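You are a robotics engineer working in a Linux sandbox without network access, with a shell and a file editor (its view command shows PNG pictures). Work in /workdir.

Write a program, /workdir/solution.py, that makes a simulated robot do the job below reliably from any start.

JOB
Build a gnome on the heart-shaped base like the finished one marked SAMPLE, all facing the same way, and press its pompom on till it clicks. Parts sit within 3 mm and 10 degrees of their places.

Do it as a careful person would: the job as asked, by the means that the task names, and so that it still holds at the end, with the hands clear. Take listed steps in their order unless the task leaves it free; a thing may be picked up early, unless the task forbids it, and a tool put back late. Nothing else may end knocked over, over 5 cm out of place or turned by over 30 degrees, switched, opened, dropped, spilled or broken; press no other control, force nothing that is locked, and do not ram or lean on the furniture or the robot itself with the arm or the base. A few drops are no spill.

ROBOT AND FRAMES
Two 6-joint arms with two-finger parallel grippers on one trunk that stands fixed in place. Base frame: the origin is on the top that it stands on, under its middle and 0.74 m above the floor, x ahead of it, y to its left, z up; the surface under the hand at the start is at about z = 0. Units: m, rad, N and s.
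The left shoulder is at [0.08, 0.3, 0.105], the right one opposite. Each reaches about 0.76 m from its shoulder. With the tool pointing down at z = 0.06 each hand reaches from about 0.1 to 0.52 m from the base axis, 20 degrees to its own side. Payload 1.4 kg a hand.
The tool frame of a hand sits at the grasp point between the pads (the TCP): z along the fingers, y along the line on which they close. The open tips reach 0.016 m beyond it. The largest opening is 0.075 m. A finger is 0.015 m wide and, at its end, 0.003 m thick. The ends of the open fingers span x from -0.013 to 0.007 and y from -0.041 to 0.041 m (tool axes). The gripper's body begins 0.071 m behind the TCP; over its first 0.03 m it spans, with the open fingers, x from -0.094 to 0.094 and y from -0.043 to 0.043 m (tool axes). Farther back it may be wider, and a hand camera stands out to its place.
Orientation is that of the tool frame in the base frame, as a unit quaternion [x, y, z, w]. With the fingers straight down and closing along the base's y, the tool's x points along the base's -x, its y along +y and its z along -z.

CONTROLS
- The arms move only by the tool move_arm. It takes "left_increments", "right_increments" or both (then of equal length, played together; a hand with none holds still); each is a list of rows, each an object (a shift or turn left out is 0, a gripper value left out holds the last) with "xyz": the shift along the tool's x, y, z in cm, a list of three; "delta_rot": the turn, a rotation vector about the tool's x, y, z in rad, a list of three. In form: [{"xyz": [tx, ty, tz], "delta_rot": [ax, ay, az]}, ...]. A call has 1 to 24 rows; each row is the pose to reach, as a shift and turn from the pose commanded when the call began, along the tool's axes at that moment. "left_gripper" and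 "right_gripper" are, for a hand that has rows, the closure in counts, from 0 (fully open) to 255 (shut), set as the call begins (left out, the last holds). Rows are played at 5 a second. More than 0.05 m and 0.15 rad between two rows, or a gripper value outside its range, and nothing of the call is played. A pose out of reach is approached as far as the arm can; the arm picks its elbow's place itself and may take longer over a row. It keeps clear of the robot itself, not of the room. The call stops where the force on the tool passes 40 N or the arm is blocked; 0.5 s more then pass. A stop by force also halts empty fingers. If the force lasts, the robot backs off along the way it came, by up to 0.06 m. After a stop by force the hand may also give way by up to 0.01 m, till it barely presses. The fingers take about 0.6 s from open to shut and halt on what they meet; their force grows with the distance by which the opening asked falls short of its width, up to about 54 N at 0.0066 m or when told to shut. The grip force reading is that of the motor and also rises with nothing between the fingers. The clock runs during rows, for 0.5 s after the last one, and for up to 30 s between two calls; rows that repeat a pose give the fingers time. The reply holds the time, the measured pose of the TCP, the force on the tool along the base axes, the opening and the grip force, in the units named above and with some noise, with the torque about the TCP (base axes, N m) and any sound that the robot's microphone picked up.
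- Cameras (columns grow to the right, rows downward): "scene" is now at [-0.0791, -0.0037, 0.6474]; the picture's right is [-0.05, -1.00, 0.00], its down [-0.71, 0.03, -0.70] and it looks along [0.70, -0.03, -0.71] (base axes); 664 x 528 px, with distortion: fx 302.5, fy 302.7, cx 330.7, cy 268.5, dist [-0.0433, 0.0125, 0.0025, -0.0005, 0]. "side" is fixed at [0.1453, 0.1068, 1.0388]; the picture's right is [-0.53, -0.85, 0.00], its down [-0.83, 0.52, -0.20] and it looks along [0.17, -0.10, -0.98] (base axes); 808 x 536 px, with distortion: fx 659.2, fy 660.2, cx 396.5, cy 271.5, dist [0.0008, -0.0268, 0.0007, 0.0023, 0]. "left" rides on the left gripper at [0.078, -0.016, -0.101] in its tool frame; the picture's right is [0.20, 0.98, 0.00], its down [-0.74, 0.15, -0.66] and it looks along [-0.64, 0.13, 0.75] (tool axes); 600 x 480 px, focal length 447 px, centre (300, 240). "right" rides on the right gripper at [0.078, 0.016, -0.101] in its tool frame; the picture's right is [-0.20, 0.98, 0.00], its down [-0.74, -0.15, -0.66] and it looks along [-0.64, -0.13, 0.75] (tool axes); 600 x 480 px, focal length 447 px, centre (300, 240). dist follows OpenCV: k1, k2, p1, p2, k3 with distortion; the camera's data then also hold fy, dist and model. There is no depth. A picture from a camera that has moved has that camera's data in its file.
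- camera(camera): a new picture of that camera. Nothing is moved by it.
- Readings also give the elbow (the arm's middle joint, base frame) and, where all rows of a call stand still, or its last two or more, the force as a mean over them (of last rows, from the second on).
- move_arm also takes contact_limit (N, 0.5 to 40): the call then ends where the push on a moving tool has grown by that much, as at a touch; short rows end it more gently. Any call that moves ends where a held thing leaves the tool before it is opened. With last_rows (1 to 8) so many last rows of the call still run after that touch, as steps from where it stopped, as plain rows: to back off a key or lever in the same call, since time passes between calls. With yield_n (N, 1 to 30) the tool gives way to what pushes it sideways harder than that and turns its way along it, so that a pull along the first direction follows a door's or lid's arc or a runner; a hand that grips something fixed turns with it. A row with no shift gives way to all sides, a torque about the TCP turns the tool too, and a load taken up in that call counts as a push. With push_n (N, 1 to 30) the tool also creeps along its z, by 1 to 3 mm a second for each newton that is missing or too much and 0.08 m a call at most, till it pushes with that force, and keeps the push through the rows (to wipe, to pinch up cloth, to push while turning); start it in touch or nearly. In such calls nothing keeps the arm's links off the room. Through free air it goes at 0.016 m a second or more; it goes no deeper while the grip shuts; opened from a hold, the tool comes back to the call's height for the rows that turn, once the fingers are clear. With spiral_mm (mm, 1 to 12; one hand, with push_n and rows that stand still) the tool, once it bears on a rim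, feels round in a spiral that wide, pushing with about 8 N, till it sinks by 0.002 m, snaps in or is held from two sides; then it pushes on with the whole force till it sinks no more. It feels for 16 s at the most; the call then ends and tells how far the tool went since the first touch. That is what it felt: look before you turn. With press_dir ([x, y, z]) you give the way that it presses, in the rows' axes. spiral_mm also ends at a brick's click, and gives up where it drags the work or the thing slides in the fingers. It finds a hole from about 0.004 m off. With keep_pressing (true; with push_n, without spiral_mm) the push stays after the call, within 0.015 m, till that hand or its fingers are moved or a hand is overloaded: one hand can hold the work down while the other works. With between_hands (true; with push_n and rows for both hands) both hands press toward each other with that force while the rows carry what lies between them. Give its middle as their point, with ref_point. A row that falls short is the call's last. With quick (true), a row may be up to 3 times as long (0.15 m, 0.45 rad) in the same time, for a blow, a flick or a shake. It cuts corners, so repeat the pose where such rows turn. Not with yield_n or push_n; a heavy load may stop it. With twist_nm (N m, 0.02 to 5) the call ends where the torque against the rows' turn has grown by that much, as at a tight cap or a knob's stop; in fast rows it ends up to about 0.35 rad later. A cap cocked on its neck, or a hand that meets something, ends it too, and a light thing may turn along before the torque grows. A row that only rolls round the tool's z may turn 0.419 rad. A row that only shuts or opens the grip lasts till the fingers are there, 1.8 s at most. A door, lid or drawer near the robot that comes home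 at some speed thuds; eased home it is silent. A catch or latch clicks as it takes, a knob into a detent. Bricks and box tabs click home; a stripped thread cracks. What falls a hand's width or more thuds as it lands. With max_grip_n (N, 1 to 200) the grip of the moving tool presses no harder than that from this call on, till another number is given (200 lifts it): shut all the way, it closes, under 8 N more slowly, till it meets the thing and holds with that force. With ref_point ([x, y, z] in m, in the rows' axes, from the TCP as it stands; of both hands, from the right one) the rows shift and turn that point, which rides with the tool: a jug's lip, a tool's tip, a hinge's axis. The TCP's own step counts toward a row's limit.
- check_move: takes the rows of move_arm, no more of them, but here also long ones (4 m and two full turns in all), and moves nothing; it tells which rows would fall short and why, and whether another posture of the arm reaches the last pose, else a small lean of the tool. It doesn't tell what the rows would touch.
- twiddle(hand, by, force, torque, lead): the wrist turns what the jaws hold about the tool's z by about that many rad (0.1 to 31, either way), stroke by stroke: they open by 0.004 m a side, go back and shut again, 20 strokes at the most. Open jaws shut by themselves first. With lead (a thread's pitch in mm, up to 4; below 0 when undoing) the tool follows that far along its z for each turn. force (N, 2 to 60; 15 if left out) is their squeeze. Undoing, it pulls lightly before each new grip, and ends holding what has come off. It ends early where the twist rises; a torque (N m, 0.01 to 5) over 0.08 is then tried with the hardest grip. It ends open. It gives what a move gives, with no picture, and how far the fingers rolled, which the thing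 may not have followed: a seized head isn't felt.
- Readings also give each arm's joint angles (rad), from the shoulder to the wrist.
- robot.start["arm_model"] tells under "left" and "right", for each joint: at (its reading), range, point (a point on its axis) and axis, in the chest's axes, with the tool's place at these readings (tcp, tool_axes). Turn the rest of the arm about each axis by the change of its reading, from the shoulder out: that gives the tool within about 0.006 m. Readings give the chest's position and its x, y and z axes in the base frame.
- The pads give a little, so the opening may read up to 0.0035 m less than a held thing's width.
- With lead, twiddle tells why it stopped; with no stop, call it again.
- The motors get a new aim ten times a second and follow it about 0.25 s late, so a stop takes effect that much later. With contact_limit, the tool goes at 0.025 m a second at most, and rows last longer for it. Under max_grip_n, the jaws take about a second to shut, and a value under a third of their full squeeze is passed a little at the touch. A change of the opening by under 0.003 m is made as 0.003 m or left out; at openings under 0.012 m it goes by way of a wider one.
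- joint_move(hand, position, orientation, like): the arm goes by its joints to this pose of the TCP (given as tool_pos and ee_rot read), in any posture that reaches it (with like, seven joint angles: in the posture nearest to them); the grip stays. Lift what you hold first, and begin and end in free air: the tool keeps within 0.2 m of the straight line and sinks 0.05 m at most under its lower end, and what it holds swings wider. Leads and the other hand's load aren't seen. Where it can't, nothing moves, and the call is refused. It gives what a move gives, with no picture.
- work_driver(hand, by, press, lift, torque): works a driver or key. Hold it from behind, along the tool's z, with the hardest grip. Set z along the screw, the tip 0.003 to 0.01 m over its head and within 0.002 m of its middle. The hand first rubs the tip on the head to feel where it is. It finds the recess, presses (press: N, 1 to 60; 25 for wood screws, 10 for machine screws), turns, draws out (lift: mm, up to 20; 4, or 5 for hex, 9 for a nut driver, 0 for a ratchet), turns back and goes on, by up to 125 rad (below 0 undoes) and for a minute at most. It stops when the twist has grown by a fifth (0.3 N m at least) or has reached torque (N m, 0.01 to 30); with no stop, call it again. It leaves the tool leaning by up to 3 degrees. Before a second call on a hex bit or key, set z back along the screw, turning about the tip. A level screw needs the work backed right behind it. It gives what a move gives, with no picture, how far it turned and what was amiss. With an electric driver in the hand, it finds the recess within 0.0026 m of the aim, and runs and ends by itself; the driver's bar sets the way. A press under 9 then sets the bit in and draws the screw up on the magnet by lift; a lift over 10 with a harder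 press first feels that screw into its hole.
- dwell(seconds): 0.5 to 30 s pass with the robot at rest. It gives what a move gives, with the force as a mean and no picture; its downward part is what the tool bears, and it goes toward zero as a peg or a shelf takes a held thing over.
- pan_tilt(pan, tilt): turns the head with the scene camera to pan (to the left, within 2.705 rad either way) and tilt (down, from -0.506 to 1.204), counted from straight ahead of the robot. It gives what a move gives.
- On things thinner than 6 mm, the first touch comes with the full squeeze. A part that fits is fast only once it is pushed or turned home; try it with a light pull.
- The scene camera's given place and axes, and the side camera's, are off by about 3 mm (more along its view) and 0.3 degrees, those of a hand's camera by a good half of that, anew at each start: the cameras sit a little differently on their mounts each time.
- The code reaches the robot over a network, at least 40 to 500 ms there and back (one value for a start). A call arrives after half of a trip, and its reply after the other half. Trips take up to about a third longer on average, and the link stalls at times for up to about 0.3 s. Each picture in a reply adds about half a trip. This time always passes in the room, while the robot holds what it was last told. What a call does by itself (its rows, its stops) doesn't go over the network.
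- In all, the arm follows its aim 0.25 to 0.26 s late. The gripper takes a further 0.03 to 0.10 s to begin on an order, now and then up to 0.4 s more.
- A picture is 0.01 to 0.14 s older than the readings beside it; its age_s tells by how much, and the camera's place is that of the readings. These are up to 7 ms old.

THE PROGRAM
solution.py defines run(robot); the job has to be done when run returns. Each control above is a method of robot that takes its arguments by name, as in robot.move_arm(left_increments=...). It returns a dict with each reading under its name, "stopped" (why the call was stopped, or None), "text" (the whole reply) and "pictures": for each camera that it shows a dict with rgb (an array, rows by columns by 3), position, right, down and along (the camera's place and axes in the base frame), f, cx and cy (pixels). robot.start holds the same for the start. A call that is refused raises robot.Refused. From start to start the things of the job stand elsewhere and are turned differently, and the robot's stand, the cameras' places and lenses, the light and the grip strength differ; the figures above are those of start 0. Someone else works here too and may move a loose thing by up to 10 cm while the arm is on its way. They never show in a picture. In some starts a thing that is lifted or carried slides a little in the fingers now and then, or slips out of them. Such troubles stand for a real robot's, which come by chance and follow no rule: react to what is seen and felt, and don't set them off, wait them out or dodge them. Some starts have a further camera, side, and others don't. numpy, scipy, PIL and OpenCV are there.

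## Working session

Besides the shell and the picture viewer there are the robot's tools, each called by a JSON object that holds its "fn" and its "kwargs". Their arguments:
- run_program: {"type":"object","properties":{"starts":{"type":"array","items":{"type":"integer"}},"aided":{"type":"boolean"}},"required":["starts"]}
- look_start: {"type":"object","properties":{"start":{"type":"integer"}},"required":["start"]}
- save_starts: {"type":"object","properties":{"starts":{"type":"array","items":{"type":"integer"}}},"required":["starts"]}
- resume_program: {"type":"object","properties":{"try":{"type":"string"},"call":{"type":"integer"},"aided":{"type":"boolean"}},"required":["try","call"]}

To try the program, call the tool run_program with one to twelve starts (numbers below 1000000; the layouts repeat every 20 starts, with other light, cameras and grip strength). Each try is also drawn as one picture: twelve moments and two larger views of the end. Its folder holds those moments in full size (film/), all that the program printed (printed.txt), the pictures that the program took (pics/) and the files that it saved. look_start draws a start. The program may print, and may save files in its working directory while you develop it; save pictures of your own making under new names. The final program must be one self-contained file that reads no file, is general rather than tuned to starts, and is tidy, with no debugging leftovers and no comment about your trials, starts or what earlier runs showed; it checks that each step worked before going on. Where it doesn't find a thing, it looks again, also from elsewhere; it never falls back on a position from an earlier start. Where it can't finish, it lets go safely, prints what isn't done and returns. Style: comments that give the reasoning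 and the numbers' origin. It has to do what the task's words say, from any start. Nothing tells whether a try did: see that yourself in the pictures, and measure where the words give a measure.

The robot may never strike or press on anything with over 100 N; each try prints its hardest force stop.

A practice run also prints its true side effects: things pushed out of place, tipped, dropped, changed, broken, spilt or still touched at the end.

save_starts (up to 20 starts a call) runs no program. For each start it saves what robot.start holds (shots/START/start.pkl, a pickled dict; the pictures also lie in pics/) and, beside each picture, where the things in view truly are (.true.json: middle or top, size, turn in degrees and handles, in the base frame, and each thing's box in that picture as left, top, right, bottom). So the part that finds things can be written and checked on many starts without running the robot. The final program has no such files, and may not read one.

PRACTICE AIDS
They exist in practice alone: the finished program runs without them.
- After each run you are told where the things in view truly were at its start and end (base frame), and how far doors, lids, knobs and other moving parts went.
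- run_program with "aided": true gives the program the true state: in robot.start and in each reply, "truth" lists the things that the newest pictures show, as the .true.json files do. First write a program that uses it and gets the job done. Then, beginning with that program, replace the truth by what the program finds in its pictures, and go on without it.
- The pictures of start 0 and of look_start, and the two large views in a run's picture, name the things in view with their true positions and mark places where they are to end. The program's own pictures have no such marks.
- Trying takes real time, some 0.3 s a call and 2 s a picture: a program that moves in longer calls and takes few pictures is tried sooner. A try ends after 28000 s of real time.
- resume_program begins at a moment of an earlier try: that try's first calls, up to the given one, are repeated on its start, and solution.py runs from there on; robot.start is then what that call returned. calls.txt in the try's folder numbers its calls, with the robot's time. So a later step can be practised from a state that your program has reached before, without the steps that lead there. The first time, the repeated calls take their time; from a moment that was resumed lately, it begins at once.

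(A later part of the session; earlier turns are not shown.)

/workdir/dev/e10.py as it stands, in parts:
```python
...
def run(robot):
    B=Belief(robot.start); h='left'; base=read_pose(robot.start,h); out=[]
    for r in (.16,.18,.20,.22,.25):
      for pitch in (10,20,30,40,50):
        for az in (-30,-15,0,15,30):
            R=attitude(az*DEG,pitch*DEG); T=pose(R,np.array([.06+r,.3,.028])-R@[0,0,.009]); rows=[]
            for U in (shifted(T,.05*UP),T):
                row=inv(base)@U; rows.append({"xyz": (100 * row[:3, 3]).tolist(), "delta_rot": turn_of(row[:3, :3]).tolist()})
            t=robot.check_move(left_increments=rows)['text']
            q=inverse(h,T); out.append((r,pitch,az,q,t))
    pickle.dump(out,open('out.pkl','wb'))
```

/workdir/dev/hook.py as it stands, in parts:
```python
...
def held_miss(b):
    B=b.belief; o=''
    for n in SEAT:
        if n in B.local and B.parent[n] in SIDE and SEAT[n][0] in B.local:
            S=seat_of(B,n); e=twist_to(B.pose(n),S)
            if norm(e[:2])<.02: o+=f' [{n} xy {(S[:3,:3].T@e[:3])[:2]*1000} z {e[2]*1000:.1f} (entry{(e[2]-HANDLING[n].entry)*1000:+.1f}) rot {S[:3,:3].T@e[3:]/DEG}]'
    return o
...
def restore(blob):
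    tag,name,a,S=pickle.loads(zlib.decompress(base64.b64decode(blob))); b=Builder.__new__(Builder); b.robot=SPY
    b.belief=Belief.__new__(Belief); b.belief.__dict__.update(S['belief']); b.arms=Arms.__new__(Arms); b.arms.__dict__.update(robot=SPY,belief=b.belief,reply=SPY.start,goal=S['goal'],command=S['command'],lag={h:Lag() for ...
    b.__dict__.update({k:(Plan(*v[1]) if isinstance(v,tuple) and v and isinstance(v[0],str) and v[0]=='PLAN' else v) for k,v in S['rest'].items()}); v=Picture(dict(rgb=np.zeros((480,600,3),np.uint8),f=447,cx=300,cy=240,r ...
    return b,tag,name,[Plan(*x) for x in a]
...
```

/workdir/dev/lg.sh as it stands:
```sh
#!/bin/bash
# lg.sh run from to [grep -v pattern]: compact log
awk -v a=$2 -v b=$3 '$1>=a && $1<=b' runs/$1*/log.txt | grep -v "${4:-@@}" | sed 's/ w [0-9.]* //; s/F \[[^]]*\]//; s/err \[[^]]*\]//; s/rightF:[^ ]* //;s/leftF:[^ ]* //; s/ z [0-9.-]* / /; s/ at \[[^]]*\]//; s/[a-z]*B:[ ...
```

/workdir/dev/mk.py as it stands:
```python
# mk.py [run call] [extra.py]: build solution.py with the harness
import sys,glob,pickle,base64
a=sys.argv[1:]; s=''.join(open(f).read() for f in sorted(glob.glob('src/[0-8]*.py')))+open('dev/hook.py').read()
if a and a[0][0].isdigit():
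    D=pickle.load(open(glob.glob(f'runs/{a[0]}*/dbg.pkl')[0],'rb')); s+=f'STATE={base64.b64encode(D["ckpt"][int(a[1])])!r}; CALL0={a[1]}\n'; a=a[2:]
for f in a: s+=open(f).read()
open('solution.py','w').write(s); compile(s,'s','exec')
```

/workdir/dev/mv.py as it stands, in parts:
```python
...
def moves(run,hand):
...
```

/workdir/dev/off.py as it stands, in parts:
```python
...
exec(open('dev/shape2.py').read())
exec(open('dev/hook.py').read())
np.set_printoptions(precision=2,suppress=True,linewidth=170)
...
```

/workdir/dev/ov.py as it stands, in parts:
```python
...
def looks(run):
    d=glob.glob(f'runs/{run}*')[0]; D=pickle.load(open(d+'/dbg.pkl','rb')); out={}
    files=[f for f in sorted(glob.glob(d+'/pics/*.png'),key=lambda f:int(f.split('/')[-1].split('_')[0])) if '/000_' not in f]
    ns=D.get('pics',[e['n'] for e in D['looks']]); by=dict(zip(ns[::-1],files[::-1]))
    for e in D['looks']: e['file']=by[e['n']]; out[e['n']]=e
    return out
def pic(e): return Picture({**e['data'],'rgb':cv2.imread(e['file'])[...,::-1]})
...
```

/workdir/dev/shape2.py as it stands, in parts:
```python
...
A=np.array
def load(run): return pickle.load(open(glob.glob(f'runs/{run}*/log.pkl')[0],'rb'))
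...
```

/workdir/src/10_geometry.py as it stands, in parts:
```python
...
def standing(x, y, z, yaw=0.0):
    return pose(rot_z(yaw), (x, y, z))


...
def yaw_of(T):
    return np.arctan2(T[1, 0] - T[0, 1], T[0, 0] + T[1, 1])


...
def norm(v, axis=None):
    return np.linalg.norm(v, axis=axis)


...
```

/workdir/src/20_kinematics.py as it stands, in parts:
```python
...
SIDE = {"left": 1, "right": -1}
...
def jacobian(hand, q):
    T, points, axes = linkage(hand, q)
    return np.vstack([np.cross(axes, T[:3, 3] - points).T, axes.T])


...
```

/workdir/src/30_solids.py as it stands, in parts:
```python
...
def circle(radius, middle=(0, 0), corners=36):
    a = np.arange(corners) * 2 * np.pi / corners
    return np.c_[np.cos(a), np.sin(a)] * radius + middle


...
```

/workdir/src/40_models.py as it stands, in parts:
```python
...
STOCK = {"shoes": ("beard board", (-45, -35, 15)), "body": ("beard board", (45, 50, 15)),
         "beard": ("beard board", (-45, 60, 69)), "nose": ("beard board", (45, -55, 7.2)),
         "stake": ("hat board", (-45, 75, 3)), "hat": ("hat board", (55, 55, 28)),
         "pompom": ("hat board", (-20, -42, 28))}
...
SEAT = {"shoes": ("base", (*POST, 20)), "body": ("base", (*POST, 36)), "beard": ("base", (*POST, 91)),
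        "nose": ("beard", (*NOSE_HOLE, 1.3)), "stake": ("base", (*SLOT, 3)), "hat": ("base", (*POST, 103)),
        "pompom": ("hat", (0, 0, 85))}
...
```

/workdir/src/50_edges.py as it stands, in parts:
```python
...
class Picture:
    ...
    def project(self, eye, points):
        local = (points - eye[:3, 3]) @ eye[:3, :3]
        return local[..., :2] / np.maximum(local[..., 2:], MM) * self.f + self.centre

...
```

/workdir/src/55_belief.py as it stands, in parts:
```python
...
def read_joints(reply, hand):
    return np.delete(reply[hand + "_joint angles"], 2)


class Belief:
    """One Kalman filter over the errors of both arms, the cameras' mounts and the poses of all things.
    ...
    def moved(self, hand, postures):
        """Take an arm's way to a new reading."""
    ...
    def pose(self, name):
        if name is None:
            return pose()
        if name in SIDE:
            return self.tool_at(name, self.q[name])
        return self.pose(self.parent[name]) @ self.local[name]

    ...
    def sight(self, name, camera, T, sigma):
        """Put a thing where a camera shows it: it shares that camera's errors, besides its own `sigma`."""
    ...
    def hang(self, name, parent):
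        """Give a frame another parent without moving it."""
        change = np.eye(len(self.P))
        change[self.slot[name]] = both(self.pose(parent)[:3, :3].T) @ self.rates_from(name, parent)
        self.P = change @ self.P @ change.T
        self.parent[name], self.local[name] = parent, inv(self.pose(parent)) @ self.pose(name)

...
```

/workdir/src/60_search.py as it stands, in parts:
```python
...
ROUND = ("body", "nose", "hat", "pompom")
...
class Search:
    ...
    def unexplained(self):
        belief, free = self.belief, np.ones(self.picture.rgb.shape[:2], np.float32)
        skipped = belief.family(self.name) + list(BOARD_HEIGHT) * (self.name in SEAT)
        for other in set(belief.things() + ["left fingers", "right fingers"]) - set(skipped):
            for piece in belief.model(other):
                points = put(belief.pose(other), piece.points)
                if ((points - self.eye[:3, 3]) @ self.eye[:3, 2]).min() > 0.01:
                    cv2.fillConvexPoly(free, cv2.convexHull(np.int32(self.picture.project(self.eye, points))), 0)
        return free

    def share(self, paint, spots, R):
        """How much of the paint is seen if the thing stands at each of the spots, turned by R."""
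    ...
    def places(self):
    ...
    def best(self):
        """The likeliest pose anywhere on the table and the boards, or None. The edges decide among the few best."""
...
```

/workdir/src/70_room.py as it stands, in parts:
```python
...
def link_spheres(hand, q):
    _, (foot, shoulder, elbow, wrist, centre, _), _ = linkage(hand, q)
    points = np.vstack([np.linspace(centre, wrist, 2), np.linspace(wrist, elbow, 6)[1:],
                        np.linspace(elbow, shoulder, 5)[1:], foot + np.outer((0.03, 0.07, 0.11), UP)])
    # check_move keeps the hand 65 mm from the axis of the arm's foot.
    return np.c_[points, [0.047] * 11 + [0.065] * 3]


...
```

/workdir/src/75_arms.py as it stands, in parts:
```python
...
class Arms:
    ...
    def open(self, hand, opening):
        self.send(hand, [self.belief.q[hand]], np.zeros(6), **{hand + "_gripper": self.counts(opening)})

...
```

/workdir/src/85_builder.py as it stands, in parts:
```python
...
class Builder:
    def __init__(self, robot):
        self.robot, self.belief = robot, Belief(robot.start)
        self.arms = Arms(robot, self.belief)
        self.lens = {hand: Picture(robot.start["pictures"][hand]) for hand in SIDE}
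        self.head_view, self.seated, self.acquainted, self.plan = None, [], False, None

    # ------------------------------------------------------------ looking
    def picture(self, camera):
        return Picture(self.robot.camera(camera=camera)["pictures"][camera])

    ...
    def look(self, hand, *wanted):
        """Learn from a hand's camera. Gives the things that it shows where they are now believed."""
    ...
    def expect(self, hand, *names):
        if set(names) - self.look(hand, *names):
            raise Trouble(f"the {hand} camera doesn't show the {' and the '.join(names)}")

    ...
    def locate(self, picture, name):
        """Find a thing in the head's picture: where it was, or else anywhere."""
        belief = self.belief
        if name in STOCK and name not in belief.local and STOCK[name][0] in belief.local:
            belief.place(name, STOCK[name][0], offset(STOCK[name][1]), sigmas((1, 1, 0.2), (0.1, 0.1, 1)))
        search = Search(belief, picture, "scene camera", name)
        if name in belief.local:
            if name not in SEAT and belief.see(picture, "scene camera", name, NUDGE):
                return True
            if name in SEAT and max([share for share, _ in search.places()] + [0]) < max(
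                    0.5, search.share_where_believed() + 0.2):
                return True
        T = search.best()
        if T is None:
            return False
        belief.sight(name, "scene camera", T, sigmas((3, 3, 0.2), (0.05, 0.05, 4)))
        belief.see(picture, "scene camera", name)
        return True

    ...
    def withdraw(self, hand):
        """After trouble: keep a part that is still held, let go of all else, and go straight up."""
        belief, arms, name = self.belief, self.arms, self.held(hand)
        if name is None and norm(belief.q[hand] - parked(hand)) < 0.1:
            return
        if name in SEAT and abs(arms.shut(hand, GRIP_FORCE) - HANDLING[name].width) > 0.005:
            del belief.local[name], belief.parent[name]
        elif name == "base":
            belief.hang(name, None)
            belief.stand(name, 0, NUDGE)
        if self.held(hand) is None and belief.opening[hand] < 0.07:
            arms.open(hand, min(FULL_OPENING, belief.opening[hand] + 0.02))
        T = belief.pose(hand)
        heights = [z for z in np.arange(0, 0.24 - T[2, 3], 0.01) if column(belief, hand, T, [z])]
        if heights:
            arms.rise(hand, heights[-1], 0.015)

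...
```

```bash
cd /workdir; python - <<'E'
p='src/85_builder.py'; s=open(p).read()
old=s[s.index("            if name in SEAT and max([share"):s.index("        T = search.best()")]
s=s.replace(old,'''            if name in SEAT and name not in self.lost:
                return True
''')
s=s.replace('''        belief.sight(name, "scene camera", T,''','''        if name in ROUND:
            T = standing(*T[:3, 3], yaw_of(belief.pose(STOCK[name][0])))
        self.lost.discard(name)
        belief.sight(name, "scene camera", T,''')
s=s.replace('''        if T is None:
            return False
''','''        if T is None or name == "nose" and search.places()[0][0] < 0.55:
            return name == "nose"
''')
s=s.replace("= None, [], False, None","= None, [], False, None\n        self.lost = {\"nose\"}")
s=s.replace('''        if set(names) - self.look(hand, *names):
''','''        missing = set(names) - self.look(hand, *names)
        self.lost |= missing
        if missing:
''')
s=s.replace("            del belief.local[name], belief.parent[name]\n","            belief.hang(name, None)\n            self.lost.add(name)\n")
open(p,'w').write(s)
p='src/60_search.py'; s=open(p).read()
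s=s.replace('''        return free

''','''        for x, y, z, radius in np.vstack([link_spheres(hand, belief.q[hand]) for hand in SIDE]):
            depth = ([x, y, z] - self.eye[:3, 3]) @ self.eye[:3, 2]
            if depth > 0.1:
                u, v = self.picture.project(self.eye, np.array([x, y, z]))
                cv2.circle(free, (int(u), int(v)), int(radius * self.picture.f / depth), 0, -1)
        return free

''',1)
open(p,'w').write(s)
E
python dev/mk.py
```

```text
(no output)
```

{"fn": "run_program", "kwargs": {"starts": [3], "aided": true}}

```text
start 3: the program ran to its end; ended at 1205 s after 875 calls; force stops 0; side effects: none; picture: runs/023_start3/film.png
truly, at the start (base frame, m): gnome base middle [0.315, -0.006, 0.064], turned -99.0 degrees; gnome shoe block middle [0.249, 0.313, 0.023], turned -92.0 degrees; gnome body middle [0.343, 0.22, 0.043], turned -92.0 degrees; gnome beard middle [0.347, 0.31, 0.052], turned -92.0 degrees; gnome nose middle [0.292, -0.146, 0.013], turned -110.0 degrees; gnome hat middle [0.342, -0.336, 0.075], turned -71.0 degrees; heart stake middle [0.328, -0.235, 0.054], turned -71.0 degrees; pink pompom middle [0.223, -0.297, 0.04], turned -71.0 degrees; beard board middle [0.295, 0.267, 0.041], turned -92.0 degrees; sample gnome middle [0.526, -0.265, 0.121], turned -74.0 degrees; hat board middle [0.273, -0.301, 0.014], turned -71.0 degrees
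truly, at the end (base frame, m): gnome base middle [0.325, -0.004, 0.064], turned -76.0 degrees; gnome shoe block middle [0.327, 0.011, 0.028], turned -75.0 degrees; gnome body middle [0.339, 0.015, 0.064], turned -75.0 degrees; gnome beard middle [0.329, 0.012, 0.074], turned -74.0 degrees; gnome nose middle [0.307, 0.005, 0.105], turned -50.0 degrees; gnome hat middle [0.339, 0.014, 0.15], turned -77.0 degrees; heart stake middle [0.367, -0.047, 0.058], turned -75.0 degrees; pink pompom middle [0.339, 0.014, 0.2], turned -45.0 degrees; hat board middle [0.273, -0.301, 0.014], turned -71.0 degrees; beard board middle [0.295, 0.267, 0.041], turned -92.0 degrees; sample gnome middle [0.526, -0.265, 0.121], turned -74.0 degrees
[0.334, 0.852, -0.155, 0.373]
left_wrist_force: [0.3, 1.0, 7.4]
left_ft_torque: [0.09, 0.09, -0.04]
left_gripper_width: 0.0237
left_grasp_force: 40.4
left_joint angles: [0.815, -0.084, 0.0, 1.731, 0.663, 1.606, 0.052]
left_elbow: [0.058, 0.3019, 0.3679]
right_tool_pos: [0.2456, -0.1108, 0.2482]
right_ee_rot: [-0.44, 0.829, 0.193, 0.287]
right_wrist_force: [0.8, -0.9, 0.1]
right_ft_torque: [-0.03, 0.03, -0.03]
right_gripper_width: 0.0744
right_grasp_force: 0.0
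right_joint angles: [0.665, -0.372, 0.0, 1.728, 1.122, 1.306, -0.22]
right_elbow: [-0.0, -0.3469, 0.3509]
left joints allow a turn about the tool's z of: [2.094, -2.094]
chest position: [-0.0001, 0.0, 0.1049]
chest axes: [[1.0, 0.0, 0.0001], [0.0, 1.0, 0.0], [-0.0001, 0.0, 1.0]]
head pan, tilt: [-0.082, 0.902]
clock: 1185.2
left_tool_pos: [0.3343, 0.0144, 0.2146]
left_ee_rot: [0.332, 0.849, -0.158, 0.38]
left_wrist_force: [0.0, 1.0, 7.2]
left_ft_torque: [0.08, 0.08, -0.03]
left_gripper_width: 0.0237
left_grasp_force: 40.3
left_joint angles: [0.815, -0.091, 0.0, 1.749, 0.637, 1.607, 0.052]
left_elbow: [0.0569, 0.303, 0.368]
right_tool_pos: [0.2456, -0.1108, 0.2483]
right_ee_rot: [-0.44, 0.829, 0.193, 0.287]
right_wrist_force: [-0.1, -0.3, 0.2]
right_ft_torque: [-0.03, -0.01, -0.04]
right_gripper_width: 0.0744
right_grasp_force: 0.0
right_joint angles: [0.665, -0.372, 0.0, 1.728, 1.122, 1.306, -0.22]
right_elbow: [-0.0, -0.3469, 0.3509]
left joints allow a turn about the tool's z of: [2.094, -2.094]
chest position: [-0.0001, 0.0, 0.1049]
chest axes: [[1.0, 0.0, 0.0001], [0.0, 1.0, 0.0], [-0.0001, 0.0, 1.0]]
head pan, tilt: [-0.082, 0.902]
clock: 1186.8
left_tool_pos: [0.3357, 0.0132, 0.2144]
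left_ee_rot: [0.33, 0.846, -0.16, 0.386]
left_wrist_force: [0.4, 1.0, 7.2]
left_ft_torque: [0.09, 0.1, -0.02]
left_gripper_width: 0.0237
left_grasp_force: 39.5
left_joint angles: [0.815, -0.098, 0.0, 1.763, 0.614, 1.607, 0.052]
left_elbow: [0.0558, 0.3041, 0.368]
right_tool_pos: [0.2456, -0.1108, 0.2483]
right_ee_rot: [-0.44, 0.829, 0.193, 0.287]
right_wrist_force: [0.4, -0.6, 0.2]
right_ft_torque: [-0.02, 0.05, -0.03]
right_gripper_width: 0.0744
right_grasp_force: 0.0
right_joint angles: [0.665, -0.372, 0.0, 1.728, 1.122, 1.306, -0.22]
right_elbow: [-0.0, -0.3469, 0.3509]
left joints allow a turn about the tool's z of: [2.094, -2.094]
chest position: [-0.0001, 0.0, 0.1049]
chest axes: [[1.0, 0.0, 0.0001], [0.0, 1.0, 0.0], [-0.0001, 0.0, 1.0]]
head pan, tilt: [-0.082, 0.902]
670  906 TROUBLE the stake doesn't go in
```

View /workdir/runs/023_start3/film.png

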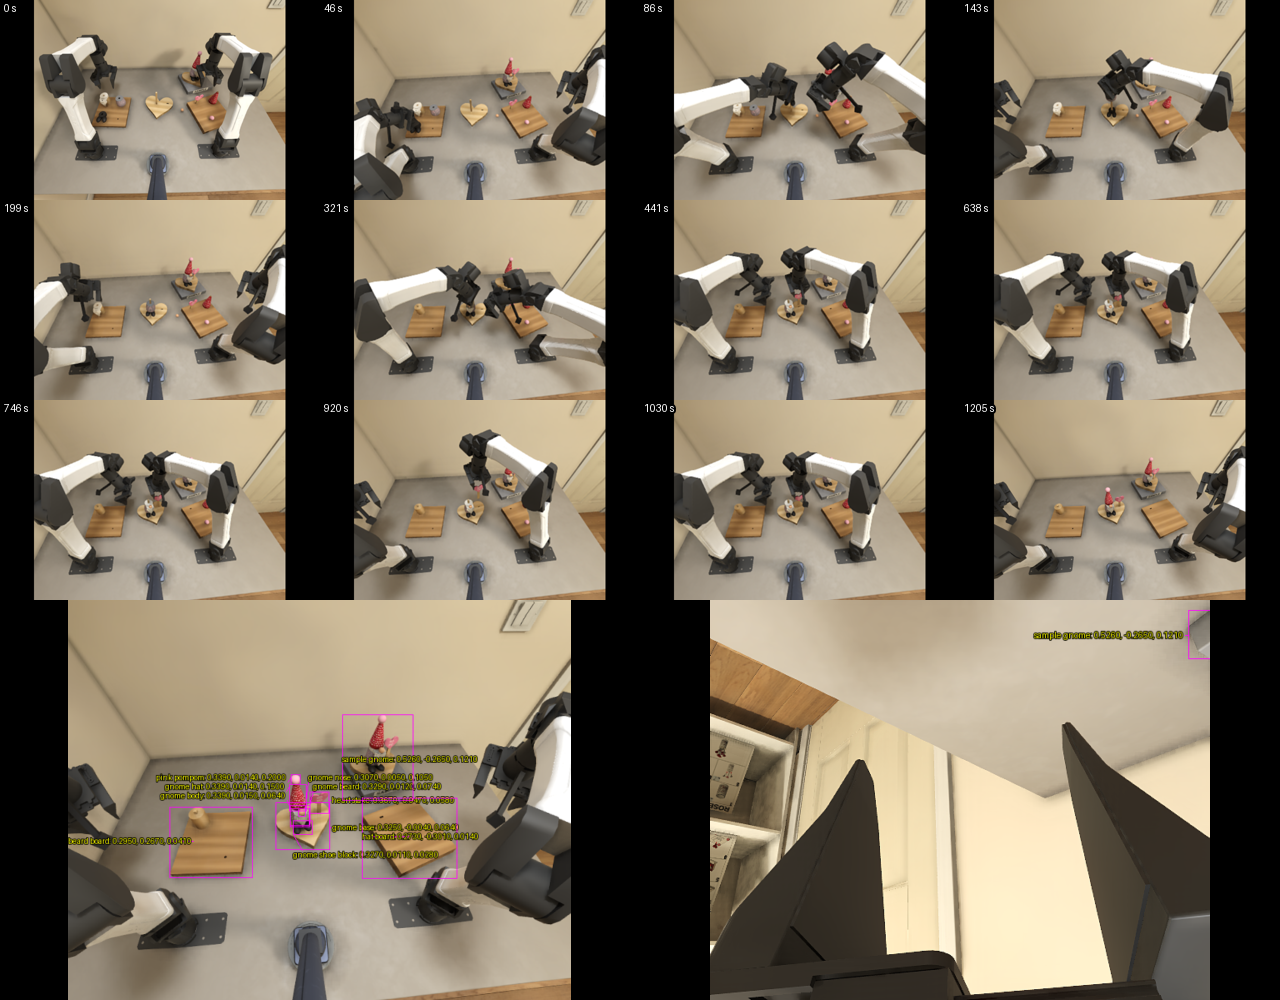

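```bash
cd /workdir; grep "==\|!!" runs/023_start3/log.txt | cut -c1-130
```

```text
 12   33 == CKPT arrange shoes
 12   33 == take shoes left cost 2.0 az -30 pitch 50 turn 0
 25   56 == CKPT insert shoes
 60  106 == CKPT arrange body
 60  106 == take body right cost 0.1 az 60 pitch 42 turn 0
 79  139 == CKPT insert body
111  181 == CKPT arrange beard
111  181 == take beard left cost 0.3 az 0 pitch 36 turn 0
125  208 == CKPT insert beard
147  239 == CKPT arrange nose
147  239 == take nose left cost 0.4 az -60 pitch 30 turn 30
163  277 == CKPT insert nose
235  367 == CKPT arrange stake
235  367 == take base right cost 0.6 az 0 pitch 36 turn 23
256  408 == take stake right cost 0.1 az 0 pitch 20 turn 0
268  426 == CKPT insert stake
678  927 == CKPT insert stake
795 1071 == CKPT arrange hat
795 1071 == take hat right cost 1.0 az 30 pitch 46 turn 0
807 1091 == CKPT insert hat
827 1118 == CKPT arrange pompom
827 1118 == take pompom left cost 0.5 az -90 pitch 42 turn 30
841 1146 == CKPT insert pompom
```

```bash
cd /workdir; dev/lg.sh 023 268 330 | grep "look\|\.+\.\.\.\. " | sed 's/shoes:[^ ]* //; s/body:[^ ]* //; s/beard:[^ ]* //; s/nose:[^ ]* //;s/hat:[^ ]* //;s/pompom:[^ ]* //' | head -24; grep -ih "click\|hear\|microph" runs/023_start3/printed.txt runs/023_start3/calls.txt | head -5
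```

```text
268 426 look r stake:.72/261/8 base:.95/31/0 
272 441 look r stake:.70/261/2 base:.83/94/7 [stake xy [-1.2 0.7] (entry+20.0) rot [0.2 -0.1 -0.1]]
273 441 look l base:.87/140/2 stake:.72/148/7 [stake xy [-1.2 0.4] (entry+20.6) rot [0.3 -0.1 -0.1]]
275 444 look r stake:.70/261/0 base:.82/112/3 [stake xy [-0.2 -1.8] (entry+3.3) rot [-0.3 -0.2 0.3]]
276 444 look l base:.88/140/4 stake:.72/121/1 [stake xy [-0.2 -1.8] (entry+3.4) rot [-0.2 -0.2 0.3]]
287 459 look r stake:.67/261/1 base:.85/110/4 [stake xy [0.2 -1.3] (entry+0.6) rot [-0.1 -0.2 -0.5]]
288 459 look l base:.87/140/3 stake:.73/127/2 [stake xy [1.8 -1.7] (entry+0.8) rot [-0.1 -0.2 -0.6]]
299 473 look r stake:.70/261/0 base:.84/117/0 [stake xy [-2.4 1.3] (entry+4.2) rot [0.3 0.4 -0.9]]
300 473 look l base:.88/139/5 stake:.74/145/4 [stake xy [0.1 0.6] (entry+4.4) rot [0.4 0.4 -0.8]]
311 487 look r stake:.70/261/0 base:.84/117/0 [stake xy [-2.4 0.7] (entry+3.4) rot [-0.1 0.3 -0.1]]
312 487 look l base:.88/141/6 stake:.72/142/1 [stake xy [0.4 -0.0] (entry+3.6) rot [-0.0 0.2 -0.1]]
323 501 look r MISSING stake:.70/261/0 base:X [stake xy [-2.5 1.9] (entry+2.9) rot [0.2 0.6 -0.2]]
324 501 look l base:.87/140/13 stake:.69/140/2 [stake xy [-2.4 1.4] (entry+2.1) rot [0.2 0.4 -0.2]]
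heard: snap
```

```bash
cd /workdir; awk '$1>=277 && $1<=298' runs/023_start3/log.txt | grep move | sed 's/ at .*F / F/; s/ w [0-9.]* //' | cut -c1-150 | head -14; grep -B3 -A1 "heard" runs/023_start3/printed.txt | cut -c1-100; awk '$1>=858' runs/023_start3/log.txt | sed 's/ at .*F / F/; s/ w [0-9.]* //' | cut -c1-150 | head -14;  python dev/ov.py 023 2 1 299 300 299:stake:30:90 300:stake:25:70
```

```text
277  446   move r .+-.+. F[-2.5, -2.4, -1.9] [stake xy [0.3 1.7] z 21.1 (entry+4.1) rot [ 0.1 -0.5  0.2]]
278  448   move r ..+..+ F[1.0, 0.6, 1.3] [stake xy [-0.6  1.8] z 21.8 (entry+4.8) rot [ 0.2 -0.2 -0.5]]
279  449   move r ..+..+ F[1.5, 2.0, 1.0] [stake xy [0.1 0.4] z 20.4 (entry+3.4) rot [-0.0 -0.3 -0.5]]
280  450   move r ..-..+ F[-1.9, -1.8, -2.1] [stake xy [-0.5  0.3] z 21.6 (entry+4.6) rot [-0.0 -0.2 -1.0]]
281  452   move r .+-..- F[-1.6, -0.6, -0.9] [stake xy [-0.0  0.1] z 21.3 (entry+4.3) rot [-0.1 -0.3 -0.7]]
282  453   move r .+-... F[-2.6, -2.2, -1.6] [stake xy [-0.0 -0.2] z 20.0 (entry+3.0) rot [-0.6 -0.5 -0.8]]
283  454   move r ..-... F[-0.7, -0.6, -1.4] [stake xy [-0.5  0.2] z 21.8 (entry+4.8) rot [-0.5 -0.4 -0.8]]
284  456   move r .-+-.- F[2.6, 1.9, 2.0] [stake xy [ 0.4 -0.6] z 17.6 (entry+0.6) rot [-0.0 -0.2 -0.5]]
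285  458   move r .--... F[-0.1, 0.2, -2.3] [stake xy [ 1.1 -1.1] z 17.6 (entry+0.6) rot [-0.1 -0.3 -0.6]]
286  459   move r ..-.-. F[-1.0, -0.3, -1.3] [stake xy [-0.2 -0.9] z 18.1 (entry+1.1) rot [-0.1 -0.0 -0.5]]
289  462   move r ..-.-. F[-1.2, -0.5, -1.1] [stake xy [ 0.4 -1.9] z 18.1 (entry+1.1) rot [-0.1  0.1 -0.5]]
290  463   move r ..-..- F[2.2, 0.6, -0.3] [stake xy [ 0.5 -1.2] z 18.7 (entry+1.7) rot [-0.0  0.1 -0.2]]
291  464   move r ..-... F[-1.4, -0.9, -1.8] [stake xy [-0.6  2.3] z 21.8 (entry+4.8) rot [ 0.6  0.3 -0.2]]
292  466   move r ..+..+ F[1.7, 1.8, 1.3] [stake xy [-0.3  0.9] z 19.9 (entry+2.9) rot [ 0.3  0.3 -0.5]]
chest position: [-0.0001, 0.0, 0.1049]
chest axes: [[1.0, 0.0, 0.0001], [0.0, 1.0, 0.0], [-0.0001, 0.0, 1.0]]
head pan, tilt: [-0.082, 0.902]
heard: snap
clock: 1183.6
858 1172 look l  hat:0.74/67/1 pompom:0.90/89/0 stake:0.64/33/6  [pompom xy [0.1 0.3] z 0.3 (entry-8.6) rot [ 0.1 -0.5 30.0]]
859 1172 look r  rightF:0.96/86/0 hat:0.65/90/1 stake:0.73/146/1 pompom:0.71/52/5 beard:0.59/98/1 nose:0.72/68/2  [pompom xy [0.0 0.3] z 0.5 (entry-8.
860 1176   move l 4 F[2.5, -1.7, 3.0] [pompom xy [-0.2  0.1] z 0.6 (entry-8.3) rot [ 0.2 -1.1 30.1]]
861 1177   move l 4 F[1.1, -0.1, 4.2] [pompom xy [0.1 0.4] z 0.2 (entry-8.7) rot [ 0.4 -1.6 30.1]]
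862 1179   move l 4 F[0.9, 0.2, 4.7] [pompom xy [0.3 0.1] z 0.0 (entry-8.9) rot [ 0.4 -2.1 30.1]]
863 1180   move l 4 F[1.1, -0.4, 6.4] [pompom xy [1.5 0.7] z 0.4 (entry-8.5) rot [ 0.6 -2.7 30.1]]
864 1182   move l 4 F[0.2, 0.9, 6.1] [pompom xy [2.4 1.6] z -0.5 (entry-9.4) rot [ 0.8 -3.3 30.1]]
865 1184   move l 4 F[0.3, 1.0, 7.4] [pompom xy [4.1 2.4] z -0.9 (entry-9.8) rot [ 1.1 -4.1 30.2]]
866 1185   move l 4 F[0.0, 1.0, 7.2] [pompom xy [5.6 3.3] z -1.5 (entry-10.4) rot [ 1.3 -4.9 30.2]]
867 1187   move l 4 F[0.4, 1.0, 7.2] [pompom xy [7.2 4.2] z -0.9 (entry-9.8) rot [ 1.5 -5.8 30.2]]
868 1188   move l ...... F[-0.5, 1.1, -0.8]
869 1190   move l 5 F[-0.1, 0.5, 0.6]
870 1190 look l  leftF:0.91/87/0 pompom:0.84/132/4 hat:0.70/25/1 
871 1190 look r  rightF:0.97/86/0 hat:0.63/97/17 pompom:0.71/81/0 stake:0.69/146/2 beard:0.55/102/11 nose:0.73/68/1 
```

View /workdir/v/a.png

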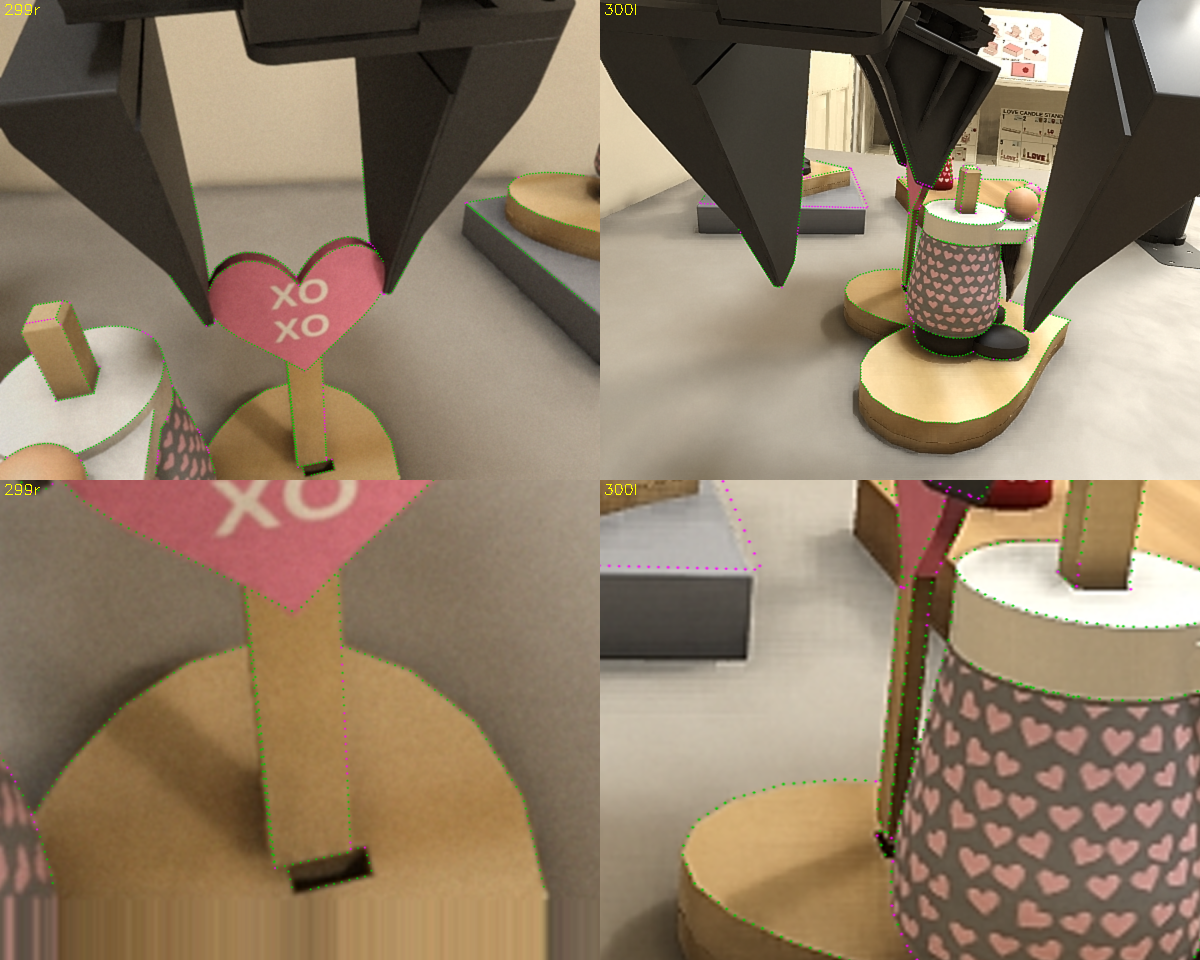

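```bash
cd /workdir; cat > dev/a3.py <<'E'
exec(open('dev/mv.py').read())
for run,h in (('023','left'),('023','right'),('019_start2','left')):
    D=pickle.load(open(glob.glob(f'runs/{run}*/dbg.pkl')[0],'rb')); R={n:r for n,a,r in D['moves']}; M=moves(run,h)
    tau=A([jacobian(h,m['j']).T@np.r_[R[m['n']][h+'_wrist_force'],R[m['n']][h+'_ft_torque']] for m in M]); e=A([m['cmd']-m['j'] for m in M]); q=A([m['j'] for m in M])
    ok=norm(np.diff(q,axis=0),1)<.05; dt=np.diff(tau,axis=0)[ok]; de=np.diff(e,axis=0)[ok]
    print(run,h,ok.sum(),'K',-(dt*dt).sum(0)/(dt*de).sum(0),-(dt*de).sum(0)/(de*de).sum(0))
    if run=='023' and h=='left':
        for m,t,x in list(zip(M,tau,e))[-13:-3]: print(m['n'],t.round(2),(x*1000).round(0),R[m['n']].get('heard'))
print([k for k in R[max(R)]][:3],{k:v for n,a,r in pickle.load(open('runs/023_start3/dbg.pkl','rb'))['moves'] for k,v in r.items() if 'hear' in k})
E
python dev/a3.py
```

```text
023 left 76 K [-868.912  165.901  172.061 -525.032  258.671   48.194] [-10.207  16.75   60.193  -7.196   2.502   1.8  ]
857 [-0.08 -0.13 -0.75 -0.62  0.   -0.06] [ 5. -8.  6. -5.  8.  8.] None
860 [-0.16 -0.71 -1.52 -0.93  0.04 -0.07] [ 5. -0.  9. -5.  8.  8.] None
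861 [-0.2  -1.34 -1.62 -0.62  0.05 -0.06] [ 5.  5. 13. -4.  7.  7.] None
862 [-0.24 -1.57 -1.78 -0.64  0.08 -0.08] [ 4.  9. 20. -7.  7.  7.] None
863 [-0.15 -2.13 -2.53 -0.99  0.06 -0.06] [ 5. 13. 27. -6.  7.  7.] None
864 [-0.28 -2.21 -2.19 -0.66  0.11 -0.04] [ 5. 16. 31. -3.  5.  7.] snap
865 [-0.32 -2.7  -2.73 -0.87  0.14 -0.06] [ 3. 21. 31.  6.  1.  7.] None
866 [-0.24 -2.67 -2.66 -0.83  0.11 -0.05] [ 3. 27. 31. 16.  0.  7.] None
867 [-0.37 -2.63 -2.7  -0.89  0.16 -0.05] [ 3. 32. 34. 23.  0.  7.] None
868 [-0.14  0.17  0.49  0.33  0.06 -0.04] [ 3. -5. -2. -2. -2. -0.] None
023 right 404 K [-8688.116   311.864   183.28  -1917.04    273.675    48.995] [ -2.483   7.213  75.851 -17.394   2.745   2.893]
019_start2 left 6 K [-650.344 -103.077  343.551 -132.687  114.98   134.277] [-19.352 -34.164 188.493 -51.937  40.185   0.965]
['stopped', 'clock', 'left_tool_pos'] {'heard': 'snap'}
```

```bash
cd /workdir
cat > dev/rp.py <<'E'
NOOV=1
exec(open('dev/ov.py').read()); exec(open('dev/hook.py').read())
np.set_printoptions(precision=1,suppress=True,linewidth=170)
class _S: start=None; n=0; t=0; pic=None
SPY=_S()
def replay(run,call,upto,each=None):
    global BUILDER
    D=pickle.load(open(glob.glob(f'runs/{run}*/dbg.pkl')[0],'rb')); b,tag,name,a=restore(base64.b64encode(D['ckpt'][call])); BUILDER=b
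    L=looks(run); M={n:(x,r) for n,x,r in D['moves']}; B=b.belief
    for n in range(call+1,upto+1):
        SPY.n=n
        if n in M:
            x,r=M[n]; h='left' if 'left_increments' in x else 'right'; B.moved(h,A([read_joints(r,h)])); B.opening[h]=r[h+'_gripper_width']
        elif n in L and L[n]['cam']!='scene':
            e=L[n]; SPY.pic=(n,e['data'],None); b.picture=lambda c:pic(e)
            if each: each(b,e)
            b.look(e['cam'],name,SEAT[name][0])
    return b
E
cat > dev/a4.py <<'E'
exec(open('dev/rp.py').read())
_l=Belief.loosen
def l(s,n,sg):
    if 'wobble' not in n: SEEN.append('<loosen %s>'%n)
    _l(s,n,sg)
Belief.loosen=l
_s=Belief.see
def s2(s,p,c,n,m=None):
    r=_s(s,p,c,n,m)
    if r and SPY.n in(288,299,300): SEEN.append(held_miss(BUILDER)[10:22])
    return r
Belief.see=s2
b=replay('023',268,300); print('\n'.join(x[:420] for x in LINES[-4:]))
E
python dev/a4.py
```

```text
287    0 look r  stake:0.67/261/1 base:0.85/110/4 beard:0.82/113/1 sample:0.87/84/4 nose:0.83/63/0 body:0.63/25/0  [stake xy [ 0.2 -1.3] z 17.6 (entry+0.6) rot [-0.1 -0.2 -0.5]]
288    0 look l  leftF:0.87/88/0  [ 0.2 -1.3] <loosen base> base:0.87/140/3  [ 1.8 -1.5] stake:0.73/127/2  [ 1.8 -1.7] beard:0.83/124/4  [ 2.0 -1.8] body:0.76/89/0  [ 1.9 -1.7] shoes:0.76/63/1  [ 1.8 -1.7]  [stake xy [ 1.8 -1.7] z 17.8 (entry+0.8) rot [-0.1 -0.2 -0.6]]
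299    0 look r  stake:0.70/261/0  [-0.5  1.2] <loosen base> base:0.84/117/0  [-2.5  1.2] beard:0.82/106/1  [-2.5  1.3] sample:0.87/84/0  [-2.5  1.3] body:0.62/23/0  [-2.4  1.3]  [stake xy [-2.4  1.3] z 21.2 (entry+4.2) rot [ 0.3  0.4 -0.9]]
300    0 look l  leftF:0.90/88/0  [-2.4  1.3] <loosen base> base:0.88/139/5  [0.3 1.2] z stake:0.74/145/4  [0.2 0.6] z beard:0.80/115/4  [0.3 0.6] z body:0.76/90/1  [0.2 0.6] z shoes:0.74/63/1  [0.1 0.6] z  [stake xy [0.1 0.6] z 21.4 (entry+4.4) rot [ 0.4  0.4 -0.8]]
```

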